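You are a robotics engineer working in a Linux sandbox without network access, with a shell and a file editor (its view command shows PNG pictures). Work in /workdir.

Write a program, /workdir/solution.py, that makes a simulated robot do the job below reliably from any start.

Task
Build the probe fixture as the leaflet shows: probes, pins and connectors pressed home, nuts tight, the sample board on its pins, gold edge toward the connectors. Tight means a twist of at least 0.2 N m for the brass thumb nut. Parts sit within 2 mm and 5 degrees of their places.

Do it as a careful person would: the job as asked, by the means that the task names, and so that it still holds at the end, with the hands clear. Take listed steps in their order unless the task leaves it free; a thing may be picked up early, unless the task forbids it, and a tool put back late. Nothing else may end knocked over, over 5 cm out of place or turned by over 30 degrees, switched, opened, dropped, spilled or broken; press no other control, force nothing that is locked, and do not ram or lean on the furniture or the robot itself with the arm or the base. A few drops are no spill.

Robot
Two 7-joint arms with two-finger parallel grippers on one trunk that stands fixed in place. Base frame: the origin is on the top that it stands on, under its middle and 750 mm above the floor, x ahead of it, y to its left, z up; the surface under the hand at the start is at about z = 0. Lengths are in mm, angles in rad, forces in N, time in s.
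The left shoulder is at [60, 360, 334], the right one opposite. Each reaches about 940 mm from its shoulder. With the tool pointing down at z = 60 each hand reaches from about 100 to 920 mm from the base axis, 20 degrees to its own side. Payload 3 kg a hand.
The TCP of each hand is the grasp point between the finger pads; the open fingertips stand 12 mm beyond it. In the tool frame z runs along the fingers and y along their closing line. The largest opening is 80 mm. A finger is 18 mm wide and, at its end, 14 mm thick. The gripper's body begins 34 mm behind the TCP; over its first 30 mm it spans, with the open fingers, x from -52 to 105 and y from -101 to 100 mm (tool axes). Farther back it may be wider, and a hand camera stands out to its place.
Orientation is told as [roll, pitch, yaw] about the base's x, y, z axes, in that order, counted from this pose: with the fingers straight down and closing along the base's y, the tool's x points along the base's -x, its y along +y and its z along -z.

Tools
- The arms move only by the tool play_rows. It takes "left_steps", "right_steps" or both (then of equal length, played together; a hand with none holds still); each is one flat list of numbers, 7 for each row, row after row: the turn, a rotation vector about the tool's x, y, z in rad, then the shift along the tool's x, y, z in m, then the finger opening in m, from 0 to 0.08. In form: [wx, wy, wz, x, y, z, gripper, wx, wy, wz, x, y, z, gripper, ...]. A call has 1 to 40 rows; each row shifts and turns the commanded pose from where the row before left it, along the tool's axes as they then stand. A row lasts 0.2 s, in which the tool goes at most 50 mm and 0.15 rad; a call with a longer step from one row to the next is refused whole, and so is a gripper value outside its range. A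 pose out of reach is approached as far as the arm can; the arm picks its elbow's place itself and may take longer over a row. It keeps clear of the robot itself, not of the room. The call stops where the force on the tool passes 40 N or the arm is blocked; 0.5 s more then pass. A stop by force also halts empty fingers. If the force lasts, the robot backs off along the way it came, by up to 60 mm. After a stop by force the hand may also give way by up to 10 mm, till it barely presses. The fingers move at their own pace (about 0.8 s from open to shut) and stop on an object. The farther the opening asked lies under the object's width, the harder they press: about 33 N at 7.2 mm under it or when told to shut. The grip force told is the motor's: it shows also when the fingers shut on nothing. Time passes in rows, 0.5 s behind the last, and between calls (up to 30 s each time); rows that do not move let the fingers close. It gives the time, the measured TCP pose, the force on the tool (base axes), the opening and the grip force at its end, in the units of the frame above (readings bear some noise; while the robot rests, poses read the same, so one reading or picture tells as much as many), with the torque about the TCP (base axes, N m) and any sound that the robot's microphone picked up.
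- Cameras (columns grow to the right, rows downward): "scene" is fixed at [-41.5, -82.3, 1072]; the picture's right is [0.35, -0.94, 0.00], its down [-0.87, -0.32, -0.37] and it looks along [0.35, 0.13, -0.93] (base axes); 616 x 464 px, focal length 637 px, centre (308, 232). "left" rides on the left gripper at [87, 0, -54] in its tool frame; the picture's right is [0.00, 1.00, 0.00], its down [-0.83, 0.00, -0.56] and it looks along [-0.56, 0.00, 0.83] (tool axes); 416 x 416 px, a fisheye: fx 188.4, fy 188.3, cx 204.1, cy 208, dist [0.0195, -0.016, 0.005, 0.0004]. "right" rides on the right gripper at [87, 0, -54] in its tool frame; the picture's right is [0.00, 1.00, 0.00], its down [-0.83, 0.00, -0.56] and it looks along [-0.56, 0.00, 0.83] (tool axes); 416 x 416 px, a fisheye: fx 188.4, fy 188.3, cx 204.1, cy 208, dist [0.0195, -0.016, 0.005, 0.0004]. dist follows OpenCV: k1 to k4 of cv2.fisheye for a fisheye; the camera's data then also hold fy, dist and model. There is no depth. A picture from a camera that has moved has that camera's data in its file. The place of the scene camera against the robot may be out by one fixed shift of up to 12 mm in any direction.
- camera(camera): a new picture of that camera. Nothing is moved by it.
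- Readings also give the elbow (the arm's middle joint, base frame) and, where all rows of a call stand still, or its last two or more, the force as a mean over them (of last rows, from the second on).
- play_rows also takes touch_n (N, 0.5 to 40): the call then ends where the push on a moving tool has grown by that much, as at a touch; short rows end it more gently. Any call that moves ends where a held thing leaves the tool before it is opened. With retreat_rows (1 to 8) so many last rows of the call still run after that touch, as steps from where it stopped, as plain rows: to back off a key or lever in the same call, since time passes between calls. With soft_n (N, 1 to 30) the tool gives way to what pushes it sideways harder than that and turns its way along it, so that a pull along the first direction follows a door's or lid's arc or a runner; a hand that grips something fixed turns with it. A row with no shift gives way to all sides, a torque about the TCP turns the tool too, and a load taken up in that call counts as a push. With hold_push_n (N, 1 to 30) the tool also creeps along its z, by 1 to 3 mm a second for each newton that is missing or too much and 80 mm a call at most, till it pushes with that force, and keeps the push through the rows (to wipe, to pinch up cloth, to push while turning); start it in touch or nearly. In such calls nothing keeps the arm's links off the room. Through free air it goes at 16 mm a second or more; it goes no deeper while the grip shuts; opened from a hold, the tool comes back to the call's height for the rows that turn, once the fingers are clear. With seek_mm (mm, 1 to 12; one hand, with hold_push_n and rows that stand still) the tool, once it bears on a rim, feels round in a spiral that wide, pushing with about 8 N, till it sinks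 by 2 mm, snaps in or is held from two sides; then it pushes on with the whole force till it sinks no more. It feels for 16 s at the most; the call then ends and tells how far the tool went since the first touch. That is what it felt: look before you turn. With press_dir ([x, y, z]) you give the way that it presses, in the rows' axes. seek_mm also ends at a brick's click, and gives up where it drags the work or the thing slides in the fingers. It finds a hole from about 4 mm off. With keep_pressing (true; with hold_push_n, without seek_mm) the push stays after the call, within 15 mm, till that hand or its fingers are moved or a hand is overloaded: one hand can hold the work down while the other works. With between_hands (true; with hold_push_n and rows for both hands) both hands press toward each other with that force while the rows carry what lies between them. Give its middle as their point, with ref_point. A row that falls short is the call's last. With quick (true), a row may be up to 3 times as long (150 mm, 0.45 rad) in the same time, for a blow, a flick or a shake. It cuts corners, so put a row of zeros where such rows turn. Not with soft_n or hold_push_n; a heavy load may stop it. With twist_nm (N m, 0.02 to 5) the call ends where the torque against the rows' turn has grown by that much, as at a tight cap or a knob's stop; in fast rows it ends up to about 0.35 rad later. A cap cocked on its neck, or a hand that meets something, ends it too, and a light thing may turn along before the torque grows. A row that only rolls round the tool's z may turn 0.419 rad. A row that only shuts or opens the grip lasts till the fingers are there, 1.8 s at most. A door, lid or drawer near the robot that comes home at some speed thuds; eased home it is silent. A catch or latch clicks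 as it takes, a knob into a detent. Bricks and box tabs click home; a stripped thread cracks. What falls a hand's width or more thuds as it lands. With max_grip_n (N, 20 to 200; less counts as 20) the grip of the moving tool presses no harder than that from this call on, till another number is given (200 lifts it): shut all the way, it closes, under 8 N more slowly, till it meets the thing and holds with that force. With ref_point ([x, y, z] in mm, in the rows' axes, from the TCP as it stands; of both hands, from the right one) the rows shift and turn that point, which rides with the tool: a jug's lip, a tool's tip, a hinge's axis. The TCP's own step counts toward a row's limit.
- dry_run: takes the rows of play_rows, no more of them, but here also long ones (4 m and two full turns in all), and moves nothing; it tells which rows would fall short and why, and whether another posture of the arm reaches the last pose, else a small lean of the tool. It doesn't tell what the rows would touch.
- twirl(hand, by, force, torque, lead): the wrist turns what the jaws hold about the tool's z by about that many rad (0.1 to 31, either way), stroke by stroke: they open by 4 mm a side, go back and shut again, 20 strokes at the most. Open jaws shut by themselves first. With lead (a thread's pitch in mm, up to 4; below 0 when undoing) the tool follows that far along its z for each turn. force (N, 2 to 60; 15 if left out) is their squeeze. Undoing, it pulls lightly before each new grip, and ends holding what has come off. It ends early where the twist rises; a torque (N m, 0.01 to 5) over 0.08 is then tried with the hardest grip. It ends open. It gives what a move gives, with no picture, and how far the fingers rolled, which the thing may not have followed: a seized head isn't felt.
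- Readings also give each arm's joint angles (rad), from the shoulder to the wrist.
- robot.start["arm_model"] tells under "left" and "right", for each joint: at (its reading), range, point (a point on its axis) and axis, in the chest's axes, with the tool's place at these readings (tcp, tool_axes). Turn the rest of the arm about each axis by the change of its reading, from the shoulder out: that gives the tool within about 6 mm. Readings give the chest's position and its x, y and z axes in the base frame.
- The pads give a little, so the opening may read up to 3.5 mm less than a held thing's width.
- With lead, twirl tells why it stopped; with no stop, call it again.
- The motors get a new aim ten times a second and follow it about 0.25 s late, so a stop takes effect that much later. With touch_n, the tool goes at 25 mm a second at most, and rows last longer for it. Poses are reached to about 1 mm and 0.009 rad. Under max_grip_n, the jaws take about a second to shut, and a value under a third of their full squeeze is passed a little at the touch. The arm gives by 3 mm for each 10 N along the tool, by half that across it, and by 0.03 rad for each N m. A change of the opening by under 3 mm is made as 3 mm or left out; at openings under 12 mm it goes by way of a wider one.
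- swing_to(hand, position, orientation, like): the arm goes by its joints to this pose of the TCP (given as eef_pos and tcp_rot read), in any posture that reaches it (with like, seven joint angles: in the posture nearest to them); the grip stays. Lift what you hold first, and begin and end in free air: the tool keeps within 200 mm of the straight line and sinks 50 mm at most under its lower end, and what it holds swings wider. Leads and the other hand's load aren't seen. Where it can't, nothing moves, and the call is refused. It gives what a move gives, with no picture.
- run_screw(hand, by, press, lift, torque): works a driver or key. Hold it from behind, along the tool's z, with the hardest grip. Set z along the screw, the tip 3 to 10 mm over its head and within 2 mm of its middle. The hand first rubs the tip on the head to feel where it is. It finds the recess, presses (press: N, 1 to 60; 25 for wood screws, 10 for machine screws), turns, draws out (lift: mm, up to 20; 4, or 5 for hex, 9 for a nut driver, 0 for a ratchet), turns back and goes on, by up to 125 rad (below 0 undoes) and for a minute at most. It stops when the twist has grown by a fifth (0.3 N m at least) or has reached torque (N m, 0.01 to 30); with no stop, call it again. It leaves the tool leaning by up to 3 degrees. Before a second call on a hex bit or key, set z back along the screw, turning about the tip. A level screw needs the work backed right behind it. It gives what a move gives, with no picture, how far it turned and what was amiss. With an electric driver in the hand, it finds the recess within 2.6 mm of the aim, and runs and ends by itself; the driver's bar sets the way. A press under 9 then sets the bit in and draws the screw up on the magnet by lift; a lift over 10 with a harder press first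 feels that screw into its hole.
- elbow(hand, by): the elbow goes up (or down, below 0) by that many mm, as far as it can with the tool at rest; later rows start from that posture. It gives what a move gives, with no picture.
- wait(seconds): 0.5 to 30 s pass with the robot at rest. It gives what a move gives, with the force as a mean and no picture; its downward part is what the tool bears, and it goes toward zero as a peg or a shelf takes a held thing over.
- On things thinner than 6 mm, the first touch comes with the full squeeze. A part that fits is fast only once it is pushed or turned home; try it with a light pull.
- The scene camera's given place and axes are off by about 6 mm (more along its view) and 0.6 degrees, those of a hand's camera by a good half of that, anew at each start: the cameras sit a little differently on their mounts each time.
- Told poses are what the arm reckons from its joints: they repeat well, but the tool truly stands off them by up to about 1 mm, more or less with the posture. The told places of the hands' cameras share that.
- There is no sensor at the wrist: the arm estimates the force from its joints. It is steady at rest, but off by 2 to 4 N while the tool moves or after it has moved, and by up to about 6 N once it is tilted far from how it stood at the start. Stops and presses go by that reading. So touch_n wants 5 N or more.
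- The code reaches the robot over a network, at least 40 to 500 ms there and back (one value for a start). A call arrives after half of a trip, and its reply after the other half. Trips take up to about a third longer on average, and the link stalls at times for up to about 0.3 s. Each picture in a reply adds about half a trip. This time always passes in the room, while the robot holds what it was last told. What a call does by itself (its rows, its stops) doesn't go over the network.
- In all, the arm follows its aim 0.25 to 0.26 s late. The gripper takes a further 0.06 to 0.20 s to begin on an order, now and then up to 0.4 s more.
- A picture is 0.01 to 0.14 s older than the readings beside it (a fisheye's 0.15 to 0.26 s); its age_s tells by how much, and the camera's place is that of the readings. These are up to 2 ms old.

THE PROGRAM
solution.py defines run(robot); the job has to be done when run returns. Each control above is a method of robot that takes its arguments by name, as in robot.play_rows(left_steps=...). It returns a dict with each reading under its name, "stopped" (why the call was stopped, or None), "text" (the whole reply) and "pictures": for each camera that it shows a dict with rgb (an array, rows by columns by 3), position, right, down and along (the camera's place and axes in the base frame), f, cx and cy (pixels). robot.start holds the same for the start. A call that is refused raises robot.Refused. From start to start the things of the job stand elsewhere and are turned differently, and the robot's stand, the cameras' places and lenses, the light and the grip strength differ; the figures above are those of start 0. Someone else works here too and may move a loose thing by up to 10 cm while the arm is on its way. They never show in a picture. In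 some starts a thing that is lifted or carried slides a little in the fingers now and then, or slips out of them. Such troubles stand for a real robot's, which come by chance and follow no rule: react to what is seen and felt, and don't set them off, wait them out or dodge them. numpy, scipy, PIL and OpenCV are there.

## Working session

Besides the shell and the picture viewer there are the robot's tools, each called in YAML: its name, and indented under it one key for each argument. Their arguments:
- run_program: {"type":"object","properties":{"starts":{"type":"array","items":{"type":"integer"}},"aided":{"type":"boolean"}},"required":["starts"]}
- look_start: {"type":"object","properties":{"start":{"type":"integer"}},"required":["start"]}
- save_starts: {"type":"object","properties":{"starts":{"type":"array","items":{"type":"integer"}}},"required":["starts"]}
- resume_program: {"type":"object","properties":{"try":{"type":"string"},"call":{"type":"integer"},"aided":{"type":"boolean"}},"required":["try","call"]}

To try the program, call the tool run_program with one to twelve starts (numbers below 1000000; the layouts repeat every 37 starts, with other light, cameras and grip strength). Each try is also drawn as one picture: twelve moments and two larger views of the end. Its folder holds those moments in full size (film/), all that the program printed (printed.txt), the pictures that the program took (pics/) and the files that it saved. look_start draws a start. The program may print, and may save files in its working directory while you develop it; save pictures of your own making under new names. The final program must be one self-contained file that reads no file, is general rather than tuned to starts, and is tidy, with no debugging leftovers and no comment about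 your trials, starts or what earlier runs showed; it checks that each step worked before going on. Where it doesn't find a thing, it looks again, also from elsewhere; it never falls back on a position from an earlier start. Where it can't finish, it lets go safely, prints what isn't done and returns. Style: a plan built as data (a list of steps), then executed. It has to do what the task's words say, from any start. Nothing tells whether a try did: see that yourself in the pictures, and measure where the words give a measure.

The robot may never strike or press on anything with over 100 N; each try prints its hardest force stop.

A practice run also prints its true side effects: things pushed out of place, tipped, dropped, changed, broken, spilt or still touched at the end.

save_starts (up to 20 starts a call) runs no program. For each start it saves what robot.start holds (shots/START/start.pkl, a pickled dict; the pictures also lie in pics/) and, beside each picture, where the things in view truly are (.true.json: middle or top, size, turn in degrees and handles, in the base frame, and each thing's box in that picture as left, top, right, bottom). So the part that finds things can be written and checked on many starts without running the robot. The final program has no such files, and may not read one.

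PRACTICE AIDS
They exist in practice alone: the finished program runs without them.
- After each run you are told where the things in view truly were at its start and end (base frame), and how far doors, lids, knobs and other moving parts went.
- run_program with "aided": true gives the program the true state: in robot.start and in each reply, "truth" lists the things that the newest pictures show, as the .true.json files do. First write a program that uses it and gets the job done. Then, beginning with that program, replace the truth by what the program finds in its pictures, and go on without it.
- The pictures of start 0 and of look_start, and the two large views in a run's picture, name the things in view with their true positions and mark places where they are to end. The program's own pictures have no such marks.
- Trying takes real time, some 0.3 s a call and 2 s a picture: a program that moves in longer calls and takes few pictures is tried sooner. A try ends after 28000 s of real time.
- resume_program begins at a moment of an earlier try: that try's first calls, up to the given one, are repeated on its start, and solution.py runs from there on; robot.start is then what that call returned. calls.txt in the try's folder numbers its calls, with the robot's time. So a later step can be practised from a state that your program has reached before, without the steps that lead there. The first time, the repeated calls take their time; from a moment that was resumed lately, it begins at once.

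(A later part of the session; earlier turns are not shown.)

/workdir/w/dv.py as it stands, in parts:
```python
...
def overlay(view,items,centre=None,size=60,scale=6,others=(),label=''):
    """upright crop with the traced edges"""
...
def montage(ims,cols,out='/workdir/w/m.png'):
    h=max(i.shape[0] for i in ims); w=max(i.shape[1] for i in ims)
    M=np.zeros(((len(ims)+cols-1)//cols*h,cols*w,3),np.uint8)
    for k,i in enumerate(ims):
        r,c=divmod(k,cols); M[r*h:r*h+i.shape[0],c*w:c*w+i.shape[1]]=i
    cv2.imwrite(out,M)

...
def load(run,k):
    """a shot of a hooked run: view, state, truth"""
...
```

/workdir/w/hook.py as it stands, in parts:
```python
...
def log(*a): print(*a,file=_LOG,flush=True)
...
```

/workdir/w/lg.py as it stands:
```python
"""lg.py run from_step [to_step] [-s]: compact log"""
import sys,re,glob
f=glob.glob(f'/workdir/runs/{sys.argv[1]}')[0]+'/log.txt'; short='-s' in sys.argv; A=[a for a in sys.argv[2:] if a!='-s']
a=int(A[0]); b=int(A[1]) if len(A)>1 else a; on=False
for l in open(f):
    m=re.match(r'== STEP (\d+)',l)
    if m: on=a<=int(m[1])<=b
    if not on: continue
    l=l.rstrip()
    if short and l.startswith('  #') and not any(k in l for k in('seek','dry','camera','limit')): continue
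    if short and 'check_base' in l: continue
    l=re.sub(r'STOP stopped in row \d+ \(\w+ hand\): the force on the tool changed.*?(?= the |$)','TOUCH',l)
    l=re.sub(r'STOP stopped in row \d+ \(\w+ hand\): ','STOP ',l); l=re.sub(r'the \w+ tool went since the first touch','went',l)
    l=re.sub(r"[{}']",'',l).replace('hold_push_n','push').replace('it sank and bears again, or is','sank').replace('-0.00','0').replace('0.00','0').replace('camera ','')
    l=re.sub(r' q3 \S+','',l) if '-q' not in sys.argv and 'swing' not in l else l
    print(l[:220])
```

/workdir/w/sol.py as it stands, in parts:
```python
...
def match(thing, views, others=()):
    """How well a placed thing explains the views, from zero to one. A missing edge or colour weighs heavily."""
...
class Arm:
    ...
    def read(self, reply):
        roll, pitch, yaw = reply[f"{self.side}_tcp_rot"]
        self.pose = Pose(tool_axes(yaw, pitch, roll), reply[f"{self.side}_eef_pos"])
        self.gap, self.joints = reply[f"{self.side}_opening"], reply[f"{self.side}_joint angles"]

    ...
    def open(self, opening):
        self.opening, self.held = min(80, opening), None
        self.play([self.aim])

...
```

```bash
cd /workdir; python3 w/lg.py 024_start10 2 3 | cut -c1-170 | grep -v "check_base" | head -90
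```

```text
== STEP 2 the red probe at (28, 3) after call 81 at 157s
WAY 1.4 red probe (243.3,-59.7,32.4) t0.0 y-89.9 | r c0.8 g0.0 w11 t0 z34 play13 | r c0.6 g0.0 w11 t0 z61 play7
  #83 162s r 14r  (243.6,-60.2,89.9) (0,0,2.09) F (2,-2,-1) Mz-0.12 o23.7 g0 q7 -1.03
  #84 162s right shot 20
   grasp: red probe 0.48 (243.1,-60.5,32.3) t0.0 y-60.0 TRUE (243,-60,32) t0 y-90
  #85 163s r 2r  (243.0,-60.0,67.7) (0,0,2.09) F (0,-1,-0) Mz-0.03 o23.7 g0 q7 -0.86
  #86 165s r 5r touch_n: 6 (243.6,-60.0,34.7) (0,0,2.09) F (2,-2,-1) Mz0 o23.7 g0 q7 -0.67
  #87 166s r 1r  (243.5,-60.1,34.6) (0,0,2.09) F (0,-2,-1) Mz-0.01 o9.9 g34 q7 -0.67
  #88 168s r 4r  (243.1,-60.3,64.4) (0,0,2.09) F (1,-1,-2) Mz-0.21 o9.9 g34 q7 -0.83
  #90 172s r 14r  (306.5,226.7,159.4) (0,0,1.89) F (1,-2,1) Mz-0.16 o9.9 g34 q7 -0.48
  #91 172s right shot 21
HOLD (306.4,226.5,158.8) t0.1 y-71.5 TRUE (307,227,157) t1 y-102 tcp in part (-0.2,0.1,23.2) lean (-0.0,-0.0) best 0.32
  #92 174s r 4r  (306.9,227.6,78.3) (0,0,1.89) F (2,-1,-0) Mz-0.09 o9.9 g34 q7 -0.43
  #93 174s right shot 22
HOLD (306.8,227.4,77.6) t0.1 y-71.5 TRUE (307,228,76) t1 y-102 tcp in part (-0.2,0.1,23.3) lean (-0.0,-0.0) best 0.38
  #94 175s r 3r  (307.1,227.3,72.8) (0,0,1.89) F (1,0,0) Mz-0.06 o9.9 g34 q7 -0.42
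  #95 177s r 9r touch_n: 6 (306.9,227.1,70.9) (0,0,1.89) F (0,-0,1) Mz-0.01 o9.9 g34 q7 -0.42 TOUCH
  #96 178s r 3r  (306.8,228.4,72.0) (0,0,1.89) F (2,0,-1) Mz-0.11 o9.9 g34 q7 -0.42
  #97 179s r 9r touch_n: 6 (306.8,227.9,70.9) (0,0,1.89) F (1,-2,1) Mz-0.14 o9.9 g34 q7 -0.42 TOUCH
  #98 180s r 3r  (307.4,226.4,72.0) (0.01,0,1.89) F (1,-0,-1) Mz-0.14 o9.9 g34 q7 -0.43
  #99 182s r 9r touch_n: 6 (307.5,226.2,71.1) (0.01,0,1.89) F (1,0,0) Mz-0.06 o9.7 g34 q7 -0.42 TOUCH
  #100 183s r 3r  (306.9,228.8,72.0) (0,0,1.89) F (1,-1,-1) Mz-0.03 o9.7 g34 q7 -0.42
  #101 184s r 9r touch_n: 6 (306.7,228.9,70.5) (0,0,1.89) F (0,-0,-0) Mz-0.11 o9.7 g34 q7 -0.42 TOUCH
  #102 186s r 3r  (307.7,225.5,73.0) (0,0,1.89) F (2,-1,-1) Mz0 o9.7 g34 q7 -0.43
  #103 187s r 9r touch_n: 6 (307.6,225.7,71.2) (0,0,1.89) F (1,-0,1) Mz-0.01 o9.7 g34 q7 -0.43 TOUCH
  #104 188s r 3r  (307.6,226.8,72.5) (0,0,1.89) F (1,-1,-1) Mz-0.13 o9.7 g34 q7 -0.43
  #105 190s r 9r touch_n: 6 (307.4,226.9,70.8) (0,0,1.89) F (2,-2,0) Mz-0.07 o9.7 g33 q7 -0.42 TOUCH
  #106 192s r 8r push: 18 (305.7,231.5,67.7) (-0.01,-0.01,1.90) F (-4,3,17) Mz0.02 o9.7 g34 q7 -0.42
  #107 199s r 8r push: 18, seek_mm: 3 (303.3,235.0,65.6) (-0.03,-0.01,1.90) F (0,2,2) Mz-0.10 o9.9 g34 q7 -0.40 STOP it sank and bears again, or i went: [-2.2, 3.6, -2.2]
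  #108 200s r 3r  (303.3,234.1,73.8) (-0.02,0,1.90) F (2,-0,-1) Mz-0.18 o9.7 g34 q7 -0.41
  #109 202s r 2r  (306.8,226.7,77.9) (0,0.01,1.89) F (0,-1,-0) Mz-0.10 o0.0 g27 q7 -0.43 STOP the held thing left the tool;
MISHAP the red probe slipped out of the fingers
DO hunt
  #111 206s r 10r  (306.3,236.9,110.2) (0,0,1.57) F (1,-2,-1) Mz0.01 o80.0 g0 q7 -0.15
  #112 206s right shot 23
  #114 211s r 19r  (296.0,226.2,109.8) (0,0,-3.14) F (1,-2,-1) Mz-0.07 o80.0 g0 q7 -1.57
  #115 211s right shot 24
NOTE red probe 0.47 (294.6,248.2,41.0) t90.0 y149.6 TRUE (294,248,39) t90 y-120
WAY 26.2 red probe (294.6,248.2,41.0) t90.0 y149.6 | r c9.2 g0.0SNATCH w44 t1 z48 play4 | RELAY
  #116 243s cpu22 r 2r  (296.4,225.8,159.7) (0,0,-3.14) F (0,-1,0) Mz-0.12 o48.1 g0 q7 -1.61
  #117 245s r swing_to hand: right, position: [296.4372597482343, 226.42341516725455, 160.0], orientation: [0.0, 0.0, 3.141592653589793], like: [1.1875470809488307, 0.611
  #119 251s r 22r  (297.9,250.4,103.7) (0.02,-0.01,0.99) F (1,-2,0) Mz-0.10 o48.1 g0 q7 0.20
  #120 251s right shot 25
   grasp: red probe 0.42 (294.3,247.9,41.0) t90.0 y-37.8 TRUE (294,248,39) t90 y-120
  #121 253s r 2r  (297.2,251.2,81.4) (0.02,-0.01,1.00) F (0,-1,0) Mz-0.03 o48.1 g0 q7 0.19
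  #122 255s r 5r touch_n: 6 (296.7,251.2,49.0) (0.02,-0.01,1.00) F (1,0,1) Mz0.02 o48.1 g0 q7 0.19
  #123 257s r 1r  (296.7,251.2,49.2) (0.02,-0.01,1.00) F (1,0,1) Mz0.02 o44.6 g34 q7 0.19
  #124 259s r 4r  (296.4,251.5,78.9) (0.02,-0.01,1.00) F (0,0,1) Mz-0.22 o44.6 g34 q7 0.19
DO set_down
  #126 264s r 20r  (136.5,10.4,64.1) (0.02,-0.01,2.56) F (0,-2,-1) Mz0.03 o44.6 g34 q7 -1.13
  #127 269s r 19r touch_n: 6 (136.2,10.9,15.3) (0.02,-0.01,2.57) F (-0,-1,0) Mz-0.09 o44.6 g34 q7 -1.08 STOP the force on the tool change
  #128 270s r 3r touch_n: 6 (136.1,10.9,15.3) (0.02,-0.01,2.57) F (2,-2,2) Mz-0.10 o44.6 g34 q7 -1.08 TOUCH
  #129 272s r 1r  (136.2,10.9,15.2) (0.02,-0.01,2.57) F (2,-2,2) Mz-0.09 o51.8 g0 q7 -1.08
  #130 274s r 4r  (136.8,10.6,65.3) (0.02,-0.01,2.57) F (2,-1,0) Mz-0.19 o51.8 g0 q7 -1.14
MISHAP the red probe was laid where it can be gripped better
DO hunt
  #132 277s r 9r  (132.9,18.7,110.0) (0.01,0,2.62) F (0,-0,0) Mz0.04 o79.8 g0 q7 -1.23
  #133 277s right shot 26
  #135 283s r 19r  (147.1,22.3,110.0) (0,0,1.05) F (0,-0,-0) Mz-0.05 o79.8 g0 q7 0.34
  #136 283s right shot 27
NOTE red probe 0.51 (140.0,9.0,7.0) t90.0 y-120.0 TRUE (140,9,5) t90 y-30
WAY 1.6 red probe (289.0,-59.6,32.4) t0.0 y-89.9 | r c1.0 g0.0 w11 t0 z34 play13 | r c0.6 g0.0 w11 t0 z61 play7
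  #138 287s r 11r  (289.0,-59.9,89.3) (0,0,1.57) F (0,-1,-1) Mz-0.03 o23.7 g0 q7 -0.63
  #139 287s right shot 28
   grasp: red probe 0.52 (288.6,-60.4,32.3) t0.0 y-90.0 TRUE (289,-60,32) t0 y-90
  #140 290s r 2r  (288.4,-61.1,67.0) (0,0,1.57) F (2,-0,-0) Mz-0.01 o23.7 g0 q7 -0.60
  #141 292s r 5r touch_n: 6 (288.7,-60.6,34.6) (0,0,1.57) F (2,-1,0) Mz0.05 o23.7 g0 q7 -0.55
  #142 293s r 1r  (288.7,-60.7,34.4) (0,0,1.57) F (1,-1,-0) Mz0.05 o9.7 g34 q7 -0.55
  #143 295s r 4r  (288.3,-60.9,64.4) (0,0,1.57) F (1,-0,0) Mz-0.19 o9.7 g34 q7 -0.59
  #145 299s r 14r  (307.6,226.4,160.1) (0,0,1.89) F (-1,-0,-1) Mz-0.13 o9.7 g34 q7 -0.62
  #146 299s right shot 29
HOLD (307.5,226.7,158.2) t0.2 y-71.6 TRUE (308,227,158) t0 y-72 tcp in part (0.3,0.1,24.5) lean (0.0,-0.0) best 0.30
  #147 301s r 4r  (307.7,225.8,79.8) (-0.01,0,1.89) F (0,-2,0) Mz0.06 o9.7 g34 q7 -0.58
  #148 301s right shot 30
HOLD (307.6,226.2,78.1) t0.3 y-71.6 TRUE (308,227,78) t0 y-72 tcp in part (0.4,0.0,24.3) lean (-0.0,0.0) best 0.31
  #149 304s r 3r  (307.9,225.9,74.0) (0,0,1.89) F (1,-2,-0) Mz-0.05 o9.7 g34 q7 -0.58
  #150 305s r 9r touch_n: 6 (307.7,225.8,70.9) (0,0,1.89) F (2,-1,0) Mz-0.02 o9.9 g34 q7 -0.58 TOUCH
  #151 307s r 3r  (307.0,227.6,73.7) (0.01,0,1.89) F (1,-1,0) Mz-0.08 o9.9 g34 q7 -0.58
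  #152 309s r 9r touch_n: 6 (306.9,227.9,71.1) (0.01,0,1.89) F (1,0,-0) Mz-0.10 o9.9 g34 q7 -0.58 TOUCH
  #153 310s r 3r  (307.8,225.2,73.4) (0,0,1.89) F (1,-1,-1) Mz-0.17 o9.9 g34 q7 -0.58
  #154 312s r 9r touch_n: 6 (307.3,225.5,67.3) (0,0,1.89) F (0,0,-0) Mz0.01 o9.9 g34 q7 -0.58 TOUCH
  #155 315s r 8r push: 18 (307.1,226.4,60.5) (-0.01,0,1.89) F (-2,-7,17) Mz0.08 o9.9 g34 q7 -0.57  heard: snap
  #156 317s r 1r  (307.0,226.4,60.7) (0,0,1.89) F (2,-0,1) Mz0.04 o17.7 g0 q7 -0.57
  #157 318s r 4r  (306.9,225.8,102.2) (0,0,1.89) F (2,-1,-0) Mz-0.14 o17.7 g0 q7 -0.58
  #158 318s right shot 31
   check_seat: red probe 0.42 (307.2,227.0,59.2) t0.1 y-71.7 TRUE (308,227,59) t1 y-73
   check_seat: red probe 0.40 (307.2,226.9,60.4) t0.1 y-71.7 TRUE (308,227,59) t1 y-73
   check_seat: red probe 0.11 (307.1,227.0,66.3) t0.0 y-71.7 TRUE (308,227,59) t1 y-73
== STEP 3 the red probe at (28, 37) after call 158 at 318s
WAY 13.7 red probe (140.0,9.0,7.0) t90.0 y-120.0 | l c3.0 g3.7 w11 t15 z14 play13 | r c0.6 g2.0 w11 t15 z66 play7 HANDOVER
```

```bash
cd /workdir; for r in 2 3 5 6 7 8 9 10 12 20 24 26; do echo -n "$r: "; tail -1 runs/024_start$r/log.txt | cut -c1-100; stat -c '   %y' runs/024_start$r/states/0.pkl runs/024_start$r/states/1.pkl runs/024_start$r/log.txt 2>/dev/null | cut -c15-23 | tr '\n' ' '; echo; done; free -g; nproc
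```

```text
2: END at 819s, 404 calls, 90 shots, cpu 214
05:10:47. 05:19:29. 05:36:15. 
3: END at 850s, 354 calls, 72 shots, cpu 418
05:10:43. 05:21:16. 05:42:37. 
5: NOTE green connector 0.45 (391.4,-175.2,13.2) t90.0 y54.1
05:09:46. 05:15:06. 
6: END at 1220s, 590 calls, 130 shots, cpu 200
05:10:18. 05:13:44. 05:44:42. 
7: END at 1346s, 659 calls, 113 shots, cpu 141
05:10:44. 05:20:57. 05:53:42. 
8: END at 659s, 336 calls, 76 shots, cpu 113
05:10:50. 05:14:17. 05:31:31. 
9: END at 2376s, 962 calls, 153 shots, cpu 198
05:09:49. 05:14:09. 06:16:21. 
10: END at 579s, 267 calls, 60 shots, cpu 116
05:09:48. 05:13:15. 05:27:45. 
12: END at 1135s, 554 calls, 134 shots, cpu 134
05:10:17. 05:15:11. 05:40:44. 
20: END at 625s, 319 calls, 71 shots, cpu 116
05:10:15. 05:14:20. 05:30:17. 
24: END at 1469s, 720 calls, 125 shots, cpu 113
05:09:49. 05:13:56. 05:57:20. 
26: END at 262s, 115 calls, 25 shots, cpu 69
05:10:15. 05:13:38. 05:20:35. 
               total        used        free      shared  buff/cache   available
Mem:               3           0           3           0           0           3
Swap:              0           0           0
2
```

```bash
cd /workdir; python3 w/lg.py 024_start10 3 3 | cut -c1-170 | grep -v "check_base" | head -40; python3 w/lg.py 024_start26 3 3 -q| cut -c1-260 | head -20
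```

```text
== STEP 3 the red probe at (28, 37) after call 158 at 318s
WAY 13.7 red probe (140.0,9.0,7.0) t90.0 y-120.0 | l c3.0 g3.7 w11 t15 z14 play13 | r c0.6 g2.0 w11 t15 z66 play7 HANDOVER
  #159 337s cpu10 r 35r  (263.5,-739.0,345.0) (-0.01,0,0.01) F (1,-1,-1) Mz-0.11 o17.7 g0 q7 -0.79
  #161 346s l 35r  (138.4,9.1,67.5) (0,0.26,-2.09) F (-0,0,0) Mz0.10 o24.4 g0 q7 -0.13
  #162 346s left shot 32
   grasp: red probe 0.54 (140.1,9.3,6.9) t90.1 y-120.3 TRUE (140,9,5) t90 y-30
  #163 348s l 2r  (142.5,15.1,45.8) (0,0.26,-2.10) F (-1,0,0) Mz0.17 o24.4 g0 q7 -0.05
  #164 350s l 5r touch_n: 6 (147.2,22.1,14.1) (0,0.26,-2.10) F (-1,-3,1) Mz0.21 o24.4 g0 q7 0.06
  #165 352s l 1r  (147.1,22.1,14.3) (0,0.26,-2.10) F (-1,-2,2) Mz0.14 o9.7 g34 q7 0.06 STOP the force on the tool passed i
MISHAP the left arm was stopped on its way
WAY 17.2 red probe (140.1,9.3,6.9) t90.1 y-120.3 | r c4.3 g3.7 w11 t15 z14 play13 | l c2.8 g2.0 w11 t15 z66 play7 HANDOVER
  #166 373s cpu13 l 36r  (260.6,740.6,339.2) (0,0,0) F (0,-1,2) Mz0.09 o9.7 g34 q7 -0.99
  #167 375s r 1r  (263.6,-738.9,345.0) (-0.01,0,0.01) F (0,-0,-0) Mz-0.08 o23.7 g0 q7 -0.79
  #168 377s r swing_to hand: right, position: [263.05887730899275, -739.1260350545735, 344.34461771621784], orientation: [0.0, 0.0, 0.0], like: [-1.0790780609661839, -0.5
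  #170 383s r 23r  (381.0,-288.7,243.8) (-0.13,-0.04,2.29) F (1,-1,0) Mz-0.06 o23.7 g0 q7 -2.25
  #171 389s r 22r  (140.2,9.6,66.5) (0,0.26,-2.10) F (1,0,0) Mz0.02 o23.7 g0 q7 -2.60
  #172 389s right shot 33
   grasp: red probe 0 (139.7,9.0,6.9) t90.1 y-121.7 TRUE (254,209,59) t1 y-117
MISHAP the red probe isnt where it was
DO hunt
  #173 392s r 3r  (140.3,9.5,159.6) (0,0.27,-2.10) F (0,0,-1) Mz-0.08 o79.6 g0 q7 -3.15
  #174 394s r swing_to hand: right, position: [140.39265819989095, 9.700002523370793, 160.0], orientation: [-3.2787475801043797e-07, 0.26290198141167354, -2.0990696679147
  #176 398s r 12r  (133.2,8.7,110.1) (0,0,-2.62) F (2,0,-0) Mz-0.07 o79.6 g0 q7 -2.31
  #177 398s right shot 34
  #179 402s r 15r  (134.0,18.9,109.9) (0,0,2.62) F (2,-1,-1) Mz-0.02 o79.6 g0 q7 -1.20
  #180 402s right shot 35
  #181 404s r 2r  (132.8,18.9,159.8) (0,0,2.62) F (1,-0,-1) Mz-0.04 o79.6 g0 q7 -1.43
  #182 406s r swing_to hand: right, position: [133.58073143565272, 18.943872682488422, 159.96891895501565], orientation: [0.0, 0.0, 2.6179938779914944], like: [1.37900971
  #184 409s r 9r  (223.3,18.4,109.8) (0,0,2.62) F (2,-1,-1) Mz0.12 o79.6 g0 q7 -1.44
  #185 409s right shot 36
  #187 414s r 15r  (133.4,98.7,109.4) (0,0,-2.62) F (1,-2,0) Mz-0.01 o79.6 g0 q7 -2.21
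  #188 414s right shot 37
  #190 421s r 26r  (134.8,22.3,110.2) (0,0,1.05) F (2,-2,-1) Mz0.05 o79.6 g0 q7 0.34
  #191 421s right shot 38
  #193 425s r 11r  (142.6,-66.3,110.6) (0,0,1.57) F (1,-2,-0) Mz0.03 o79.6 g0 q7 -0.33
  #194 425s right shot 39
  #196 432s r 15r  (353.7,18.8,110.0) (0,0,2.62) F (1,-1,-1) Mz0.09 o79.6 g0 q7 -1.78
  #197 432s right shot 40
  #199 436s r 12r  (241.8,204.2,109.8) (0,0,-3.14) F (1,-2,-1) Mz-0.04 o79.6 g0 q7 -1.89
  #200 436s right shot 41
== STEP 3 the red probe at (28, 37) after call 93 at 195s
WAY 6.4 red probe (243.6,-409.8,32.1) t0.0 y-89.7 | l c3.7 g2.0 w11 t15 z39 play13 | l c0.6 g2.0 w11 t15 z66 play7
  #94 226s cpu11 l 2r  (286.8,-140.0,159.6) (0,-0.26,-1.81) F (1,0,-2) Mz-0.21 o23.8 g0 q7 -0.33 q3 1.07
  #95 228s l swing_to hand: left, position: [286.47819037810615, -139.57633367662856, 160.0], orientation: [02000000000000224, -0.26900000000000013, -1.8119999999999994], like: [1.1452586961799927, 0.483, 0.0, 2.339, -0.
  #97 234s l 12r  (255.2,-398.5,91.9) (0,-0.26,-2.35) F (3,0,0) Mz-0.03 o23.8 g0 q7 -0.69 q3 1.26
  #98 234s left shot 24
   grasp: red probe 0.57 (243.8,-409.3,32.0) t0.0 y-134.7 TRUE (243,-410,32) t0 y-90
  #99 237s l 2r  (251.1,-401.9,70.5) (0,-0.26,-2.35) F (1,1,-1) Mz-0.09 o23.8 g0 q7 -0.70 q3 1.23
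  #100 239s l 5r touch_n: 6 (244.5,-408.4,38.9) (0,-0.26,-2.35) F (2,0,-0) Mz-0.11 o23.8 g0 q7 -0.73 q3 1.16
  #101 241s l 1r  (244.4,-408.4,38.8) (0,-0.26,-2.35) F (2,0,-0) Mz-0.12 o9.5 g30 q7 -0.73 q3 1.16
  #102 243s l 4r  (245.1,-408.1,68.7) (0,-0.26,-2.35) F (1,-1,-0) Mz-0.25 o9.5 g30 q7 -0.72 q3 1.17
  #103 244s l 2r  (245.2,-407.8,102.6) (0,-0.26,-2.35) F (1,0,0) Mz-0.18 o9.5 g30 q7 -0.71 q3 1.18  left hand out of reach, approached as far as the arm can: row 1 (row 1: the arm would meet the other arm; short by 11.0 
MISHAP the left arm fell short
  #104 246s l 2r  (245.0,-408.4,121.9) (0,-0.26,-2.35) F (2,1,-1) Mz-0.16 o9.5 g30 q7 -0.65 q3 1.64  left hand out of reach, approached as far as the arm can: row 1 (row 1: the arm would meet the other arm; short by 10.0
MISHAP the left arm fell short
  #105 248s l 1r  (244.9,-408.4,122.1) (0,-0.26,-2.35) F (2,1,-0) Mz-0.16 o9.5 g30 q7 -0.65 q3 1.64  left hand out of reach, approached as far as the arm can: row 1 (row 1: the arm would meet the other arm; short by 38.0
MISHAP the left arm fell short
  #106 249s l 1r  (244.9,-408.4,122.1) (0,-0.26,-2.35) F (2,1,-0) Mz-0.17 o9.5 g30 q7 -0.65 q3 1.64  left hand out of reach, approached as far as the arm can: row 1 (row 1: the arm would meet the other arm; short by 38.0
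MISHAP the left arm fell short
  #107 250s l 1r  (244.9,-408.4,122.1) (0,-0.26,-2.35) F (2,2,-0) Mz-0.16 o9.5 g30 q7 -0.65 q3 1.64  left hand out of reach, approached as far as the arm can: row 1 (row 1: the arm would meet the other arm; short by 38.0
```

```bash
cd /workdir; python3 w/lg.py 024_start12 15 15 | cut -c1-170 | grep -v "check_base" | head -42
```

```text
== STEP 15 the plate at (0, 20) after call 364 at 762s
WAY 5.3 plate (230.7,422.5,26.8) t4.8 y-12.4 | r c2.6 g1.7 w10 t20 z40 play13 | r c1.1 g1.7 w10 t15 z87 play7
  #366 769s r 19r  (241.3,374.6,91.4) (0,-0.35,2.92) F (0,-1,0) Mz0.08 o23.2 g0 q7 -1.85
  #367 769s right shot 85
   grasp: plate 0.56 (230.6,423.4,27.2) t5.0 y167.8 TRUE (231,423,26) t5 y167
  #368 771s r 2r  (234.0,376.7,71.9) (0.01,-0.34,2.92) F (1,-0,1) Mz0.08 o23.2 g0 q7 -1.84
  #369 774s r 5r touch_n: 6 (222.9,378.7,41.3) (0.01,-0.34,2.92) F (0,-0,2) Mz0.33 o23.2 g0 q7 -1.84
  #370 775s r 1r  (223.1,378.6,41.3) (0.01,-0.34,2.92) F (0,-1,3) Mz0.29 o9.8 g26 q7 -1.84
  #371 777s r 5r  (223.6,380.0,71.8) (0.01,-0.34,2.92) F (0,3,-4) Mz-0.05 o9.8 g26 q7 -1.82
  #373 782s r 18r  (424.7,116.7,159.5) (0,-0.27,1.73) F (-1,0,-1) Mz0 o9.8 g26 q7 -1.26
  #374 782s right shot 86
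HOLD (469.0,124.9,145.5) t0.2 y99.3 TRUE (470,118,140) t43 y99 tcp in part (-0.9,45.0,23.1) lean (0.0,-15.0) best 0.04
  #375 785s r 4r  (296.8,95.4,159.8) (-0.01,-0.26,1.73) F (-0,-2,1) Mz0.05 o0.0 g20 q7 -1.06 STOP the held thing left the tool;
MISHAP the plate slipped out of the fingers
DO hunt
  #377 789s r 9r  (339.4,117.8,147.4) (0.02,0,1.57) F (0,-1,2) Mz0.11 o80.1 g0 q7 -0.65 STOP the force on the tool passed
MISHAP the right arm was stopped on its way
DO hunt
  #379 794s r 14r  (331.6,108.1,109.6) (0,0,2.62) F (-0,-1,-0) Mz0.11 o80.1 g0 q7 -1.63
  #380 794s right shot 87
  #382 799s r 14r  (301.1,102.4,110.9) (0,0.35,-3.14) F (-1,-1,2) Mz0.25 o80.1 g0 q7 -1.39 STOP the force on the tool passed
MISHAP the right arm was stopped on its way
DO hunt
  #384 803s r 14r  (332.4,108.4,109.0) (0,0,2.61) F (-0,-1,0) Mz0.12 o80.1 g0 q7 -1.59
  #385 803s right shot 88
  #387 809s r 21r  (332.2,97.6,149.8) (0,0,0.52) F (0,-1,0) Mz-0.05 o80.1 g0 q7 0.41
  #388 809s right shot 89
  #390 818s r 21r  (422.8,107.9,110.1) (0,0,2.62) F (1,-1,-0) Mz0.05 o80.1 g0 q7 -1.74
  #391 818s right shot 90
  #393 823s r 14r  (301.9,192.9,103.6) (0.01,0.35,3.14) F (-1,-0,-0) Mz0.18 o80.1 g0 q7 -1.46 STOP the force on the tool passed
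MISHAP the right arm was stopped on its way
DO hunt
  #395 827s r 14r  (332.0,109.0,150.9) (0,0,2.62) F (-2,-1,2) Mz0.10 o79.8 g0 q7 -1.58 STOP the force on the tool passed
MISHAP the right arm was stopped on its way
DO hunt
  #397 830s r 13r  (321.9,140.2,152.6) (-0.01,0.35,2.08) F (1,-0,1) Mz-0.03 o80.1 g1 q7 -0.74 STOP the force on the tool passed
MISHAP the right arm was stopped on its way
DO hunt
  #399 837s r 26r  (381.7,102.3,99.6) (0,0.36,0) F (1,-0,-0) Mz0.02 o80.1 g0 q7 0.56
  #400 837s right shot 91
  #402 842s r 13r  (332.5,97.9,149.9) (0,0,0.52) F (-0,-2,1) Mz0.11 o80.1 g0 q7 0.43
  #403 842s right shot 92
```

```bash
cd /workdir; python3 w/lg.py 024_start9 9 9 | cut -c1-170 | grep -v "check_base\|shot" | head -75
```

```text
== STEP 9 the grey connector at (-45, -66) after call 281 at 632s
WAY 16.5 grey connector (368.9,-173.9,13.8) t90.0 y-79.0 | l c6.0 g2.2 w44 t0 z21 play13 | r c0.8 g0.0 w13 t0 z62 play7 HANDOVER
  #282 649s cpu7 l 2r  (334.0,58.6,159.8) (-0.01,0,-1.57) F (-1,-0,-0) Mz0.15 o57.1 g0 q7 -0.84
  #283 652s l swing_to hand: left, position: [333.4593861141547, 59.041637028920675, 160.0], orientation: [019999999999997797, 050000000000001155, -1.572], like: [0.83341
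  #285 657s l 19r  (367.1,-174.6,76.2) (0,0,0.19) F (-1,0,1) Mz0.19 o57.1 g0 q7 1.27
   grasp: grey connector 0.68 (370.0,-174.5,13.6) t89.9 y-78.7 TRUE (369,-174,14) t90 y102
  #287 660s l 2r  (367.8,-174.5,53.5) (0,0,0.20) F (-1,1,1) Mz0.25 o57.1 g0 q7 1.27
  #288 663s l 5r touch_n: 6 (368.3,-174.9,20.7) (0,0,0.20) F (-2,0,1) Mz0.16 o57.1 g0 q7 1.28
  #289 666s l 1r  (368.3,-174.9,20.7) (0,0,0.20) F (-2,0,1) Mz0.17 o43.2 g28 q7 1.28
  #290 668s l 5r  (368.1,-174.9,50.6) (0,0,0.20) F (-1,1,0) Mz0.26 o43.2 g28 q7 1.28
DO hand_over
  #292 674s l 22r  (359.4,-90.1,208.7) (-0.05,-0.58,-1.70) F (-2,-0,-1) Mz0.37 o43.2 g28 q7 -1.65
  #293 681s l 22r  (349.8,-0.3,260.9) (1.18,0.36,2.79) F (-5,0,-1) Mz0.99 o43.2 g28 q7 -2.87
HOLD (346.3,-6.0,257.6) t69.1 y29.1 TRUE (348,-7,258) t69 y-151 tcp in part (0.0,7.0,16.5) lean (-89.2,-0.0) best 0.54
  #295 685s r 1r  (256.4,-738.8,340.5) (0,0,0) F (-0,1,-1) Mz0.05 o22.8 g0 q7 -0.79
  #296 687s r swing_to hand: right, position: [257.26106364926784, -739.211406569241, 340.4731560584554], orientation: [0.0, 0.0, 0.0], like: [-1.0913369593606883, -0.511
  #298 696s r 37r  (408.5,-29.1,281.9) (-0.82,-1.04,-2.62) F (8,-7,4) Mz-1.02 o22.8 g0 q7 -2.88
  #300 699s r 2r  (398.2,-22.6,278.1) (-0.84,-1.04,-2.64) F (27,-10,16) Mz-2.22 o22.8 g0 q7 -2.88
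  #301 701s r 6r touch_n: 6 (396.7,-20.9,278.6) (-0.87,-1.03,-2.63) F (1,-1,2) Mz-0.58 o22.8 g0 q7 -2.89 STOP the force on the tool passed i
  #302 703s r 6r touch_n: 6 (395.9,-21.1,277.7) (-0.85,-1.03,-2.64) F (3,-1,1) Mz-0.59 o22.8 g0 q7 -2.88 TOUCH
  #303 704s r 1r  (396.3,-21.2,277.8) (-0.83,-1.04,-2.65) F (1,0,2) Mz-0.53 o22.8 g0 q7 -2.88
  #304 706s r 5r  (444.2,-37.7,297.7) (-0.83,-1.04,-2.65) F (0,0,0) Mz-0.31 o22.8 g0 q7 -2.83
MISHAP the fingers didnt get hold of the grey connector
DO set_down
  #305 715s r 37r  (265.9,-740.8,345.1) (-0.01,0,0.01) F (0,3,-0) Mz0.02 o22.8 g0 q7 -0.98
  #306 716s l 1r  (339.1,3.1,256.7) (1.22,0.38,2.85) F (-4,1,-2) Mz0.95 o43.2 g28 q7 -2.85
  #307 718s l swing_to hand: left, position: [349.9650273994375, -0.05245890084377635, 260.15737670253134], orientation: [1.1831996401397158, 0.361367123906708, 2.7845207
  #308 718s dry left hand would fall short: row 10 (row 10: the arm would meet the robots body; short by 39.0 mm and 0.0 rad; another posture of the arm reaches the last 
  #309 720s l 1r  (350.3,0.0,260.2) (1.18,0.36,2.78) F (-4,1,-3) Mz0.96 o43.2 g27 q7 -2.83
  #310 721s l swing_to hand: left, position: [349.9650273994375, -0.05245890084377635, 260.15737670253134], orientation: [1.1831996401397158, 0.361367123906708, 2.7845207
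  #312 728s l 24r  (139.7,-87.5,63.9) (0.01,0,-2.69) F (-1,-0,1) Mz0.12 o43.2 g28 q7 -1.85
  #313 733s l 19r touch_n: 6 (140.3,-87.4,13.5) (0.01,0,-2.69) F (-2,-0,2) Mz0.13 o43.2 g28 q7 -1.99 TOUCH
  #314 734s l 2r touch_n: 6 (140.2,-87.4,13.5) (0.01,0,-2.69) F (-2,-0,1) Mz0.07 o43.2 g28 q7 -1.99 TOUCH
  #315 736s l 1r  (140.2,-87.4,13.5) (0.01,0,-2.69) F (-2,-0,0) Mz0.09 o50.2 g0 q7 -1.99
  #316 738s l 4r  (139.8,-87.0,63.3) (0.01,0,-2.69) F (0,0,0) Mz0.35 o50.2 g0 q7 -1.85
MISHAP the grey connector didnt go home
DO hunt
  #317 740s l 3r  (140.1,-87.5,160.1) (0.01,0,-2.69) F (-1,0,1) Mz0.08 o79.9 g0 q7 -1.46
  #318 744s l swing_to hand: left, position: [140.2, -87.4, 160.0], orientation: [050000000000001155, 02000000000000224, -2.6929999999999996], like: [1.3936388217300006, 
  #320 747s l 7r  (133.3,-91.9,110.2) (0,0,-2.62) F (-2,0,-0) Mz0.33 o79.9 g0 q7 -1.16
  #323 754s l 19r  (147.0,-96.0,109.9) (0,0,-1.05) F (-2,2,2) Mz0.32 o79.9 g0 q7 0.38
NOTE grey connector 0.60 (138.4,-88.5,6.6) t90.0 y115.5 TRUE (139,-88,7) t90 y-64
WAY 10.7 grey connector (138.4,-88.5,6.6) t90.0 y115.5 | l c0.2 g2.2 w44 t0 z14 play13 | r c0.8 g0.0 w13 t0 z62 play7 HANDOVER
  #326 769s l 19r  (139.9,-86.9,68.6) (0,0,-2.70) F (-1,1,1) Mz0.06 o57.1 g0 q7 -1.22
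   grasp: grey connector 0.62 (137.8,-88.0,6.4) t89.6 y115.8 TRUE (139,-88,7) t90 y-64
  #328 772s l 2r  (139.6,-87.2,46.4) (0,0.01,-2.69) F (-1,1,1) Mz0.29 o57.1 g0 q7 -1.18
  #329 774s l 5r touch_n: 6 (139.3,-87.2,13.3) (0,0.01,-2.70) F (-2,0,1) Mz0.27 o57.1 g0 q7 -1.16
  #330 776s l 1r  (139.5,-87.2,13.3) (0,0.01,-2.69) F (-2,0,1) Mz0.29 o43.2 g28 q7 -1.16
  #331 778s l 4r  (139.6,-87.2,43.8) (0,0.01,-2.69) F (-1,-0,1) Mz0.09 o43.2 g28 q7 -1.17
DO hand_over
  #333 786s l 24r  (349.9,-0.1,259.6) (1.18,0.36,2.79) F (-5,-1,-0) Mz1.10 o43.2 g28 q7 -3.65
HOLD (346.3,-5.5,256.3) t69.4 y29.1 TRUE (348,-6,257) t70 y-151 tcp in part (0.0,6.8,16.5) lean (-89.9,0.0) best 0.51
  #336 795s r 26r  (403.7,-36.3,273.3) (0.79,1.05,0.50) F (2,-2,4) Mz-0.43 o22.8 g0 q7 0.31 STOP the force on the tool passed
MISHAP the right arm was stopped on its way
DO set_down
  #337 801s r 26r  (260.1,-740.4,342.0) (-0.01,0,0) F (1,3,1) Mz0 o22.8 g0 q7 -0.97
  #338 802s l 1r  (352.0,7.4,259.5) (1.22,0.36,2.86) F (-5,1,-1) Mz1.01 o43.2 g28 q7 -3.66
  #339 804s l swing_to hand: left, position: [350.0, 0.0, 260.0], orientation: [1.1831996401397158, 0.361367123906708, 2.784520705739662], like: [0.8928455023667481, -1.2
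  #341 810s l 20r  (140.5,13.5,62.9) (0,0,3.06) F (-1,0,1) Mz0.18 o43.2 g28 q7 -1.93
  #342 815s l 19r touch_n: 6 (140.2,12.9,13.7) (0,0,3.06) F (-1,-0,1) Mz0.12 o43.2 g28 q7 -1.95 TOUCH
  #343 816s l 2r touch_n: 6 (140.3,12.9,13.7) (0,0,3.06) F (-1,-0,2) Mz0.13 o43.2 g28 q7 -1.95 TOUCH
  #344 818s l 1r  (140.3,13.0,13.6) (0,0,3.06) F (-2,-0,1) Mz0.10 o50.2 g0 q7 -1.95
  #345 820s l 4r  (140.1,13.2,63.2) (0,0,3.07) F (-1,1,1) Mz0.27 o50.2 g0 q7 -1.91
MISHAP the grey connector didnt go home
DO hunt
  #347 824s l 9r  (131.9,12.6,109.5) (0,0,-3.14) F (-2,0,1) Mz0.07 o79.9 g0 q7 -1.77
  #350 831s l 22r  (147.0,4.0,109.4) (0,0,-1.05) F (-2,-1,0) Mz0.25 o79.9 g0 q7 0.27
NOTE grey connector 0.54 (139.0,12.9,7.8) t90.0 y85.9 TRUE (139,13,7) t90 y-94
WAY 11.7 grey connector (139.0,12.9,7.8) t90.0 y85.9 | l c0.2 g2.2 w44 t0 z15 play13 | r c0.8 g0.0 w13 t0 z62 play7 HANDOVER
  #353 845s l 23r  (141.3,13.7,69.7) (0,0,3.07) F (-1,0,1) Mz0.26 o57.1 g0 q7 -1.88
   grasp: grey connector 0.63 (138.9,13.2,7.4) t89.6 y85.9 TRUE (139,13,7) t90 y-94
  #355 848s l 2r  (140.5,13.0,46.8) (0,0,3.07) F (-2,0,1) Mz0.25 o57.1 g0 q7 -1.89
  #356 850s l 5r touch_n: 6 (140.8,13.2,13.9) (0,0,3.07) F (-1,-0,2) Mz0.34 o57.1 g0 q7 -1.95
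  #357 852s l 1r  (140.8,13.2,13.7) (0,0,3.07) F (-1,-0,2) Mz0.32 o43.2 g28 q7 -1.95
  #358 854s l 5r  (140.4,13.3,44.0) (0,0,3.07) F (-0,-0,0) Mz0.07 o43.2 g28 q7 -1.93
```

View /workdir/runs/024_start12/film.png

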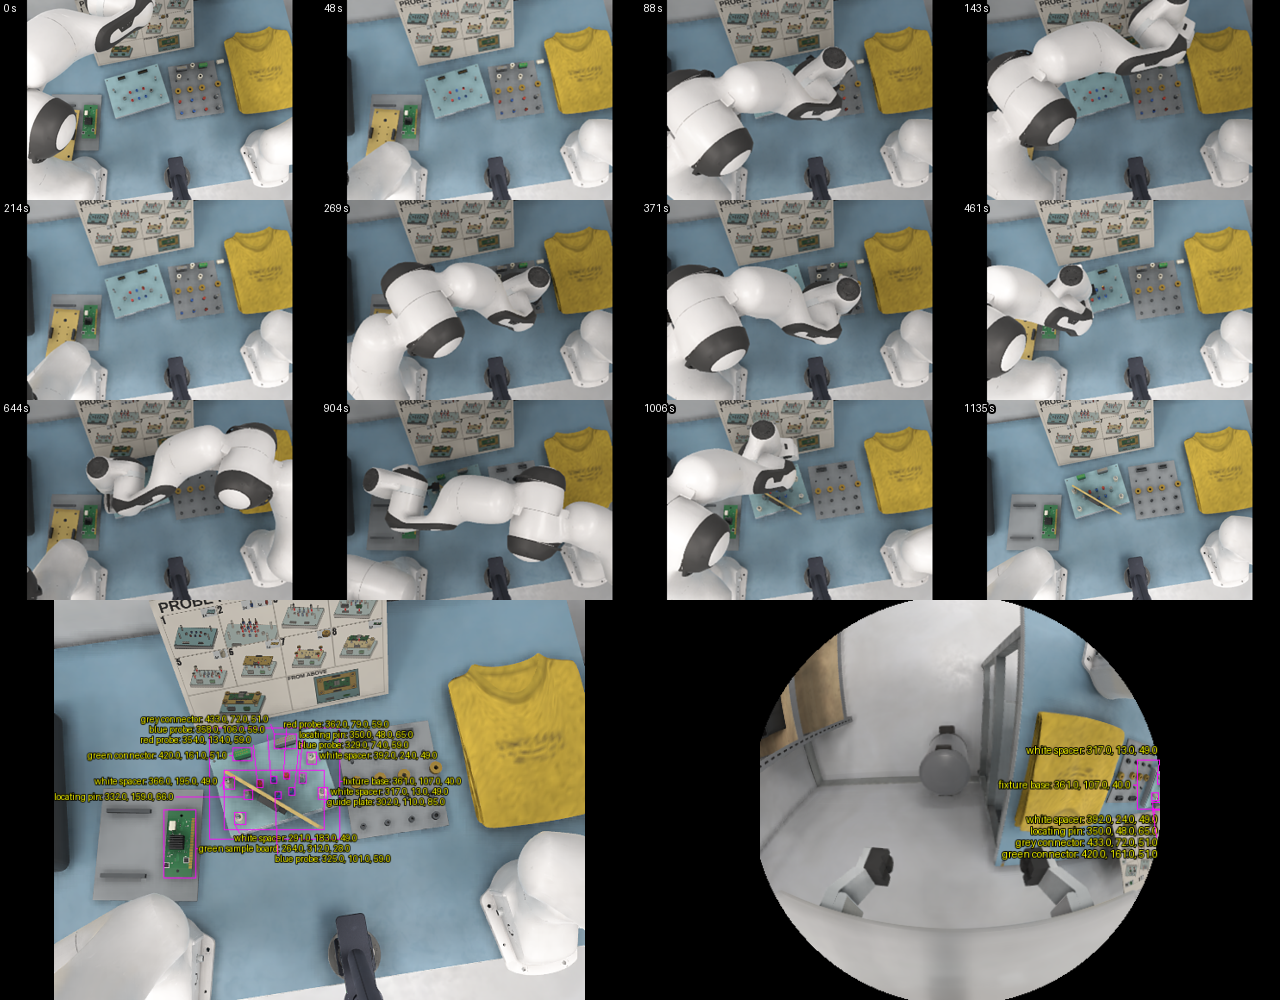

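```bash
cd /workdir/w; grep -n "shot" ../runs/024_start9/log.txt | sed -n '/#29[0-9]\|#33[0-9]/p'; cat > v1.py <<'E'
from dv import *
ims=[]
for a in sys.argv[1:]:
    r,k=a.split(':'); s=load(r,int(k)); ims.append(overlay(s.view,[],None,scale=1.2,label=a))
montage(ims,min(3,len(ims)))
E
python3 v1.py 024_start12:86 024_start9:58 024_start9:59
```

```text
387:  #294 681s camera left shot 59
392:  #299 696s camera right shot 60
430:  #334 786s camera left shot 64
```

```bash
cd /workdir/w; python3 v1.py 024_start12:86 024_start9:59 024_start9:60
```

```text
(no output)
```

View /workdir/w/m.png

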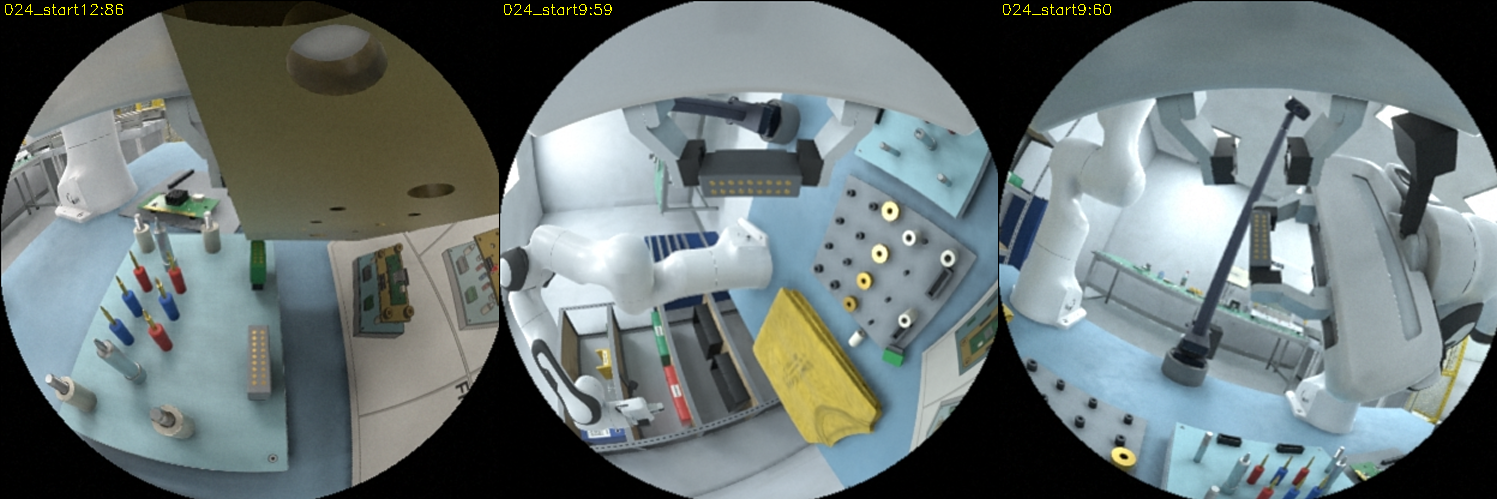

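```bash
cd /workdir/w; cat > ins.py <<'E'
"""ins.py 'RUN*': per snapping insertion: pecks, drift, errors"""
import sys,re,glob,numpy as np
rows=[]
for d in sorted(glob.glob(f'/workdir/runs/{sys.argv[1]}')):
    L=open(d+'/log.txt').read().split('== STEP ')
    out=[]
    for blk in L[1:]:
        k=int(blk.split()[0])
        if not 1<=k<=10: continue
        lines=blk.split('\n'); seq=''; last=None; first=None; hold=False
        for l in lines:
            if l.startswith('HOLD'): hold=True; seq+='' 
            if l.startswith('MISHAP'): seq+='!'; hold=False
            m=re.match(r"  #\d+ \d+s(?: cpu\d+)? (\w) \d+r (\{.*?\})? ?\((.*?)\) \((.*?)\) F \((.*?)\)",l)
            if not m or not hold: continue
            p=np.array(eval(m[3])); o=m[2] or ''; rot=np.array(eval(m[4]))
            if 'touch_n' in o:
                seq+='.'; last=p; first=p if first is None else first
            elif 'seek' in o: seq+='S' if 'snap' in l else 's'
            elif 'push' in o:
                seq+='P' if 'snap' in l else 'p'
                if 'snap' in l:
                    x=np.array([np.cos(rot[2]),np.sin(rot[2])]); y=np.array([-x[1],x[0]]); dd=(last-first)[:2]
                    if len(seq)>2: seq+=f'[{m[1]}{dd@x:+.1f}]'
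        out.append(seq)
    print(d.split('_')[-1].ljust(8),' '.join(s.ljust(6) for s in out))
E
python3 ins.py '024*'; python3 ins.py '02[0-2]*'
```

```text
start10  .pS    ......ps!!...P[r-1.6] !!    
start12  .P     .P     ..P[l+1.3] .P     .P     .P     .P     .P     .P     .P    
start2   ...P[r-1.2] .ps......P[r-1.3] .P     ......pS ..P[r+0.6] ......P[r+0.5] .P!!!!!!!!!!!!
start20  ...pS  .P     .P     ...P[r-0.1] .P     ...P[r-0.6] .P!!!!!!!!!!!!
start24  .P     .P     .P     .P     .P     .P     .P     .P     .P     .pS   
start26  .P     .P     !!!!!!!!!!!!!
start3   ..P[r+0.6] .P     .P     .P     .P     .P     .P     .P     .P     .P    
start5   
start6   .P     .P     .P     .P     .P     ...P[r-0.5] ..P[r+0.3] .P     .P     .P    
start7   .P     ..pS   .P     .pS    ...P[r-0.2] .P     .P     .P     !.P[r+0.0] .P    
start8   ......pS ..P[r-0.1] .P     ...P[r+0.1] .P     ..pS   .P!!!!!!!!!!!!
start9   .P     .P     .P     ......ps.ps.ps.!.P[l-0.7] .P     ..ps.P[r+120.9] .P     .P     ..!!!!!!!!..pS !..!!..P[r+47.0]
start0   
start0   
start0   
```

```bash
cd /workdir/w; cat drift.py | head -40; python3 drift.py '024*' | head -100
```

```text
import re,glob,sys,numpy as np
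rows=[]
for f in sorted(glob.glob(f'/workdir/runs/{sys.argv[1]}/log.txt')):
    prev=None; step=''
    for l in open(f):
        if l.startswith('== STEP'): step=l.split()[4:6]
        m=re.match(r'  #\d+ \S+ (?:cpu\d+ )?([lr]) \S+ (\{.*?\})? ?\(([-\d.,]+)\) \(([-\d.,]+)\) F \(([-\d,]+)\)',l)
        if not m: continue
        p=np.array(eval(m[3])); F=np.array(eval(m[5])); rot=np.array(eval(m[4]))
        if m[2] and 'hold_push' in m[2] and 'seek' not in m[2] and prev is not None:
            sh=np.array([60,360 if m[1]=='l' else -360]); r=p[:2]-sh; u=r/np.linalg.norm(r); v=np.array([-u[1],u[0]]); d=p-prev
            rows.append((np.linalg.norm(r),F[2],d[:2]@u,d[:2]@v,d[2],F[:2]@u,F[:2]@v,np.hypot(*rot[:2]),'snap' in l,' '.join(step),f.split('/')[-2],m[1]))
        prev=p
for lo,hi in((0,350),(350,450),(450,550),(550,620),(620,800)):
  for name in ('probe','pin','connector'):
    R=np.array([r[:9] for r in rows if lo<=r[0]<hi and name in r[9] and r[7]<0.05 and r[8]],float)
    if len(R): print(lo,hi,name,len(R),'F %.0f  out %.1f±%.1f  side %.1f±%.1f dz %.1f  Fout %.1f'%(R[:,1].mean(),R[:,2].mean(),R[:,2].std(),R[:,3].mean(),R[:,3].std(),R[:,4].mean(),R[:,5].mean()))
print('no snap',[(r[10][4:],r[9],round(r[0]),round(r[4],1)) for r in rows if not r[8]])
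0 350 probe 9 F 16  out 0.3±0.4  side -0.0±0.3 dz -8.0  Fout -3.8
0 350 pin 4 F 23  out 0.6±0.3  side -0.1±0.4 dz -8.8  Fout -6.4
350 450 probe 12 F 17  out 0.4±0.3  side -0.1±0.3 dz -8.4  Fout -4.8
350 450 pin 4 F 23  out 0.9±0.4  side -0.4±0.3 dz -7.4  Fout -7.2
350 450 connector 3 F 25  out 0.5±0.4  side 0.2±0.1 dz -6.9  Fout -7.5
450 550 probe 5 F 16  out 0.7±0.4  side 0.3±0.4 dz -7.5  Fout -5.2
450 550 pin 1 F 24  out 0.6±0.0  side -0.3±0.0 dz -6.5  Fout -8.5
450 550 connector 2 F 26  out 0.5±0.2  side 0.0±0.1 dz -8.4  Fout -6.3
550 620 probe 18 F 17  out 0.6±0.5  side 0.4±0.3 dz -8.0  Fout -6.2
550 620 pin 2 F 25  out 0.7±0.2  side -0.0±0.1 dz -6.0  Fout -11.5
550 620 connector 2 F 25  out 0.2±0.2  side 0.0±0.5 dz -7.0  Fout -11.0
620 800 probe 6 F 18  out 0.3±0.3  side 0.1±0.2 dz -8.0  Fout -8.2
620 800 pin 3 F 25  out 2.6±0.2  side 0.8±0.1 dz -6.9  Fout -9.0
620 800 connector 3 F 25  out 0.3±0.0  side 0.6±0.2 dz -7.5  Fout -11.9
no snap [('start10', 'red probe', 603, np.float64(-3.5)), ('start10', 'red probe', 641, np.float64(-3.1)), ('start2', 'red probe', 560, np.float64(-3.8)), ('start2', 'blue probe', 586, np.float64(-2.9)), ('start20', 'red probe', 611, np.float64(-3.2)), ('start24', 'green connector', 421, np.float64(-0.2)), ('start7', 'red probe', 568, np.float64(-2.2)), ('start7', 'blue probe', 585, np.float64(-3.0)), ('start8', 'red probe', 658, np.float64(-2.7)), ('start8', 'blue probe', 646, np.float64(-6.1)), ('start9', 'blue probe', 358, np.float64(-3.1)), ('start9', 'blue probe', 355, np.float64(-8.4)), ('start9', 'blue probe', 355, np.float64(-0.4)), ('start9', 'blue probe', 559, np.float64(-2.5)), ('start9', 'grey connector', 286, np.float64(-6.4))]
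```

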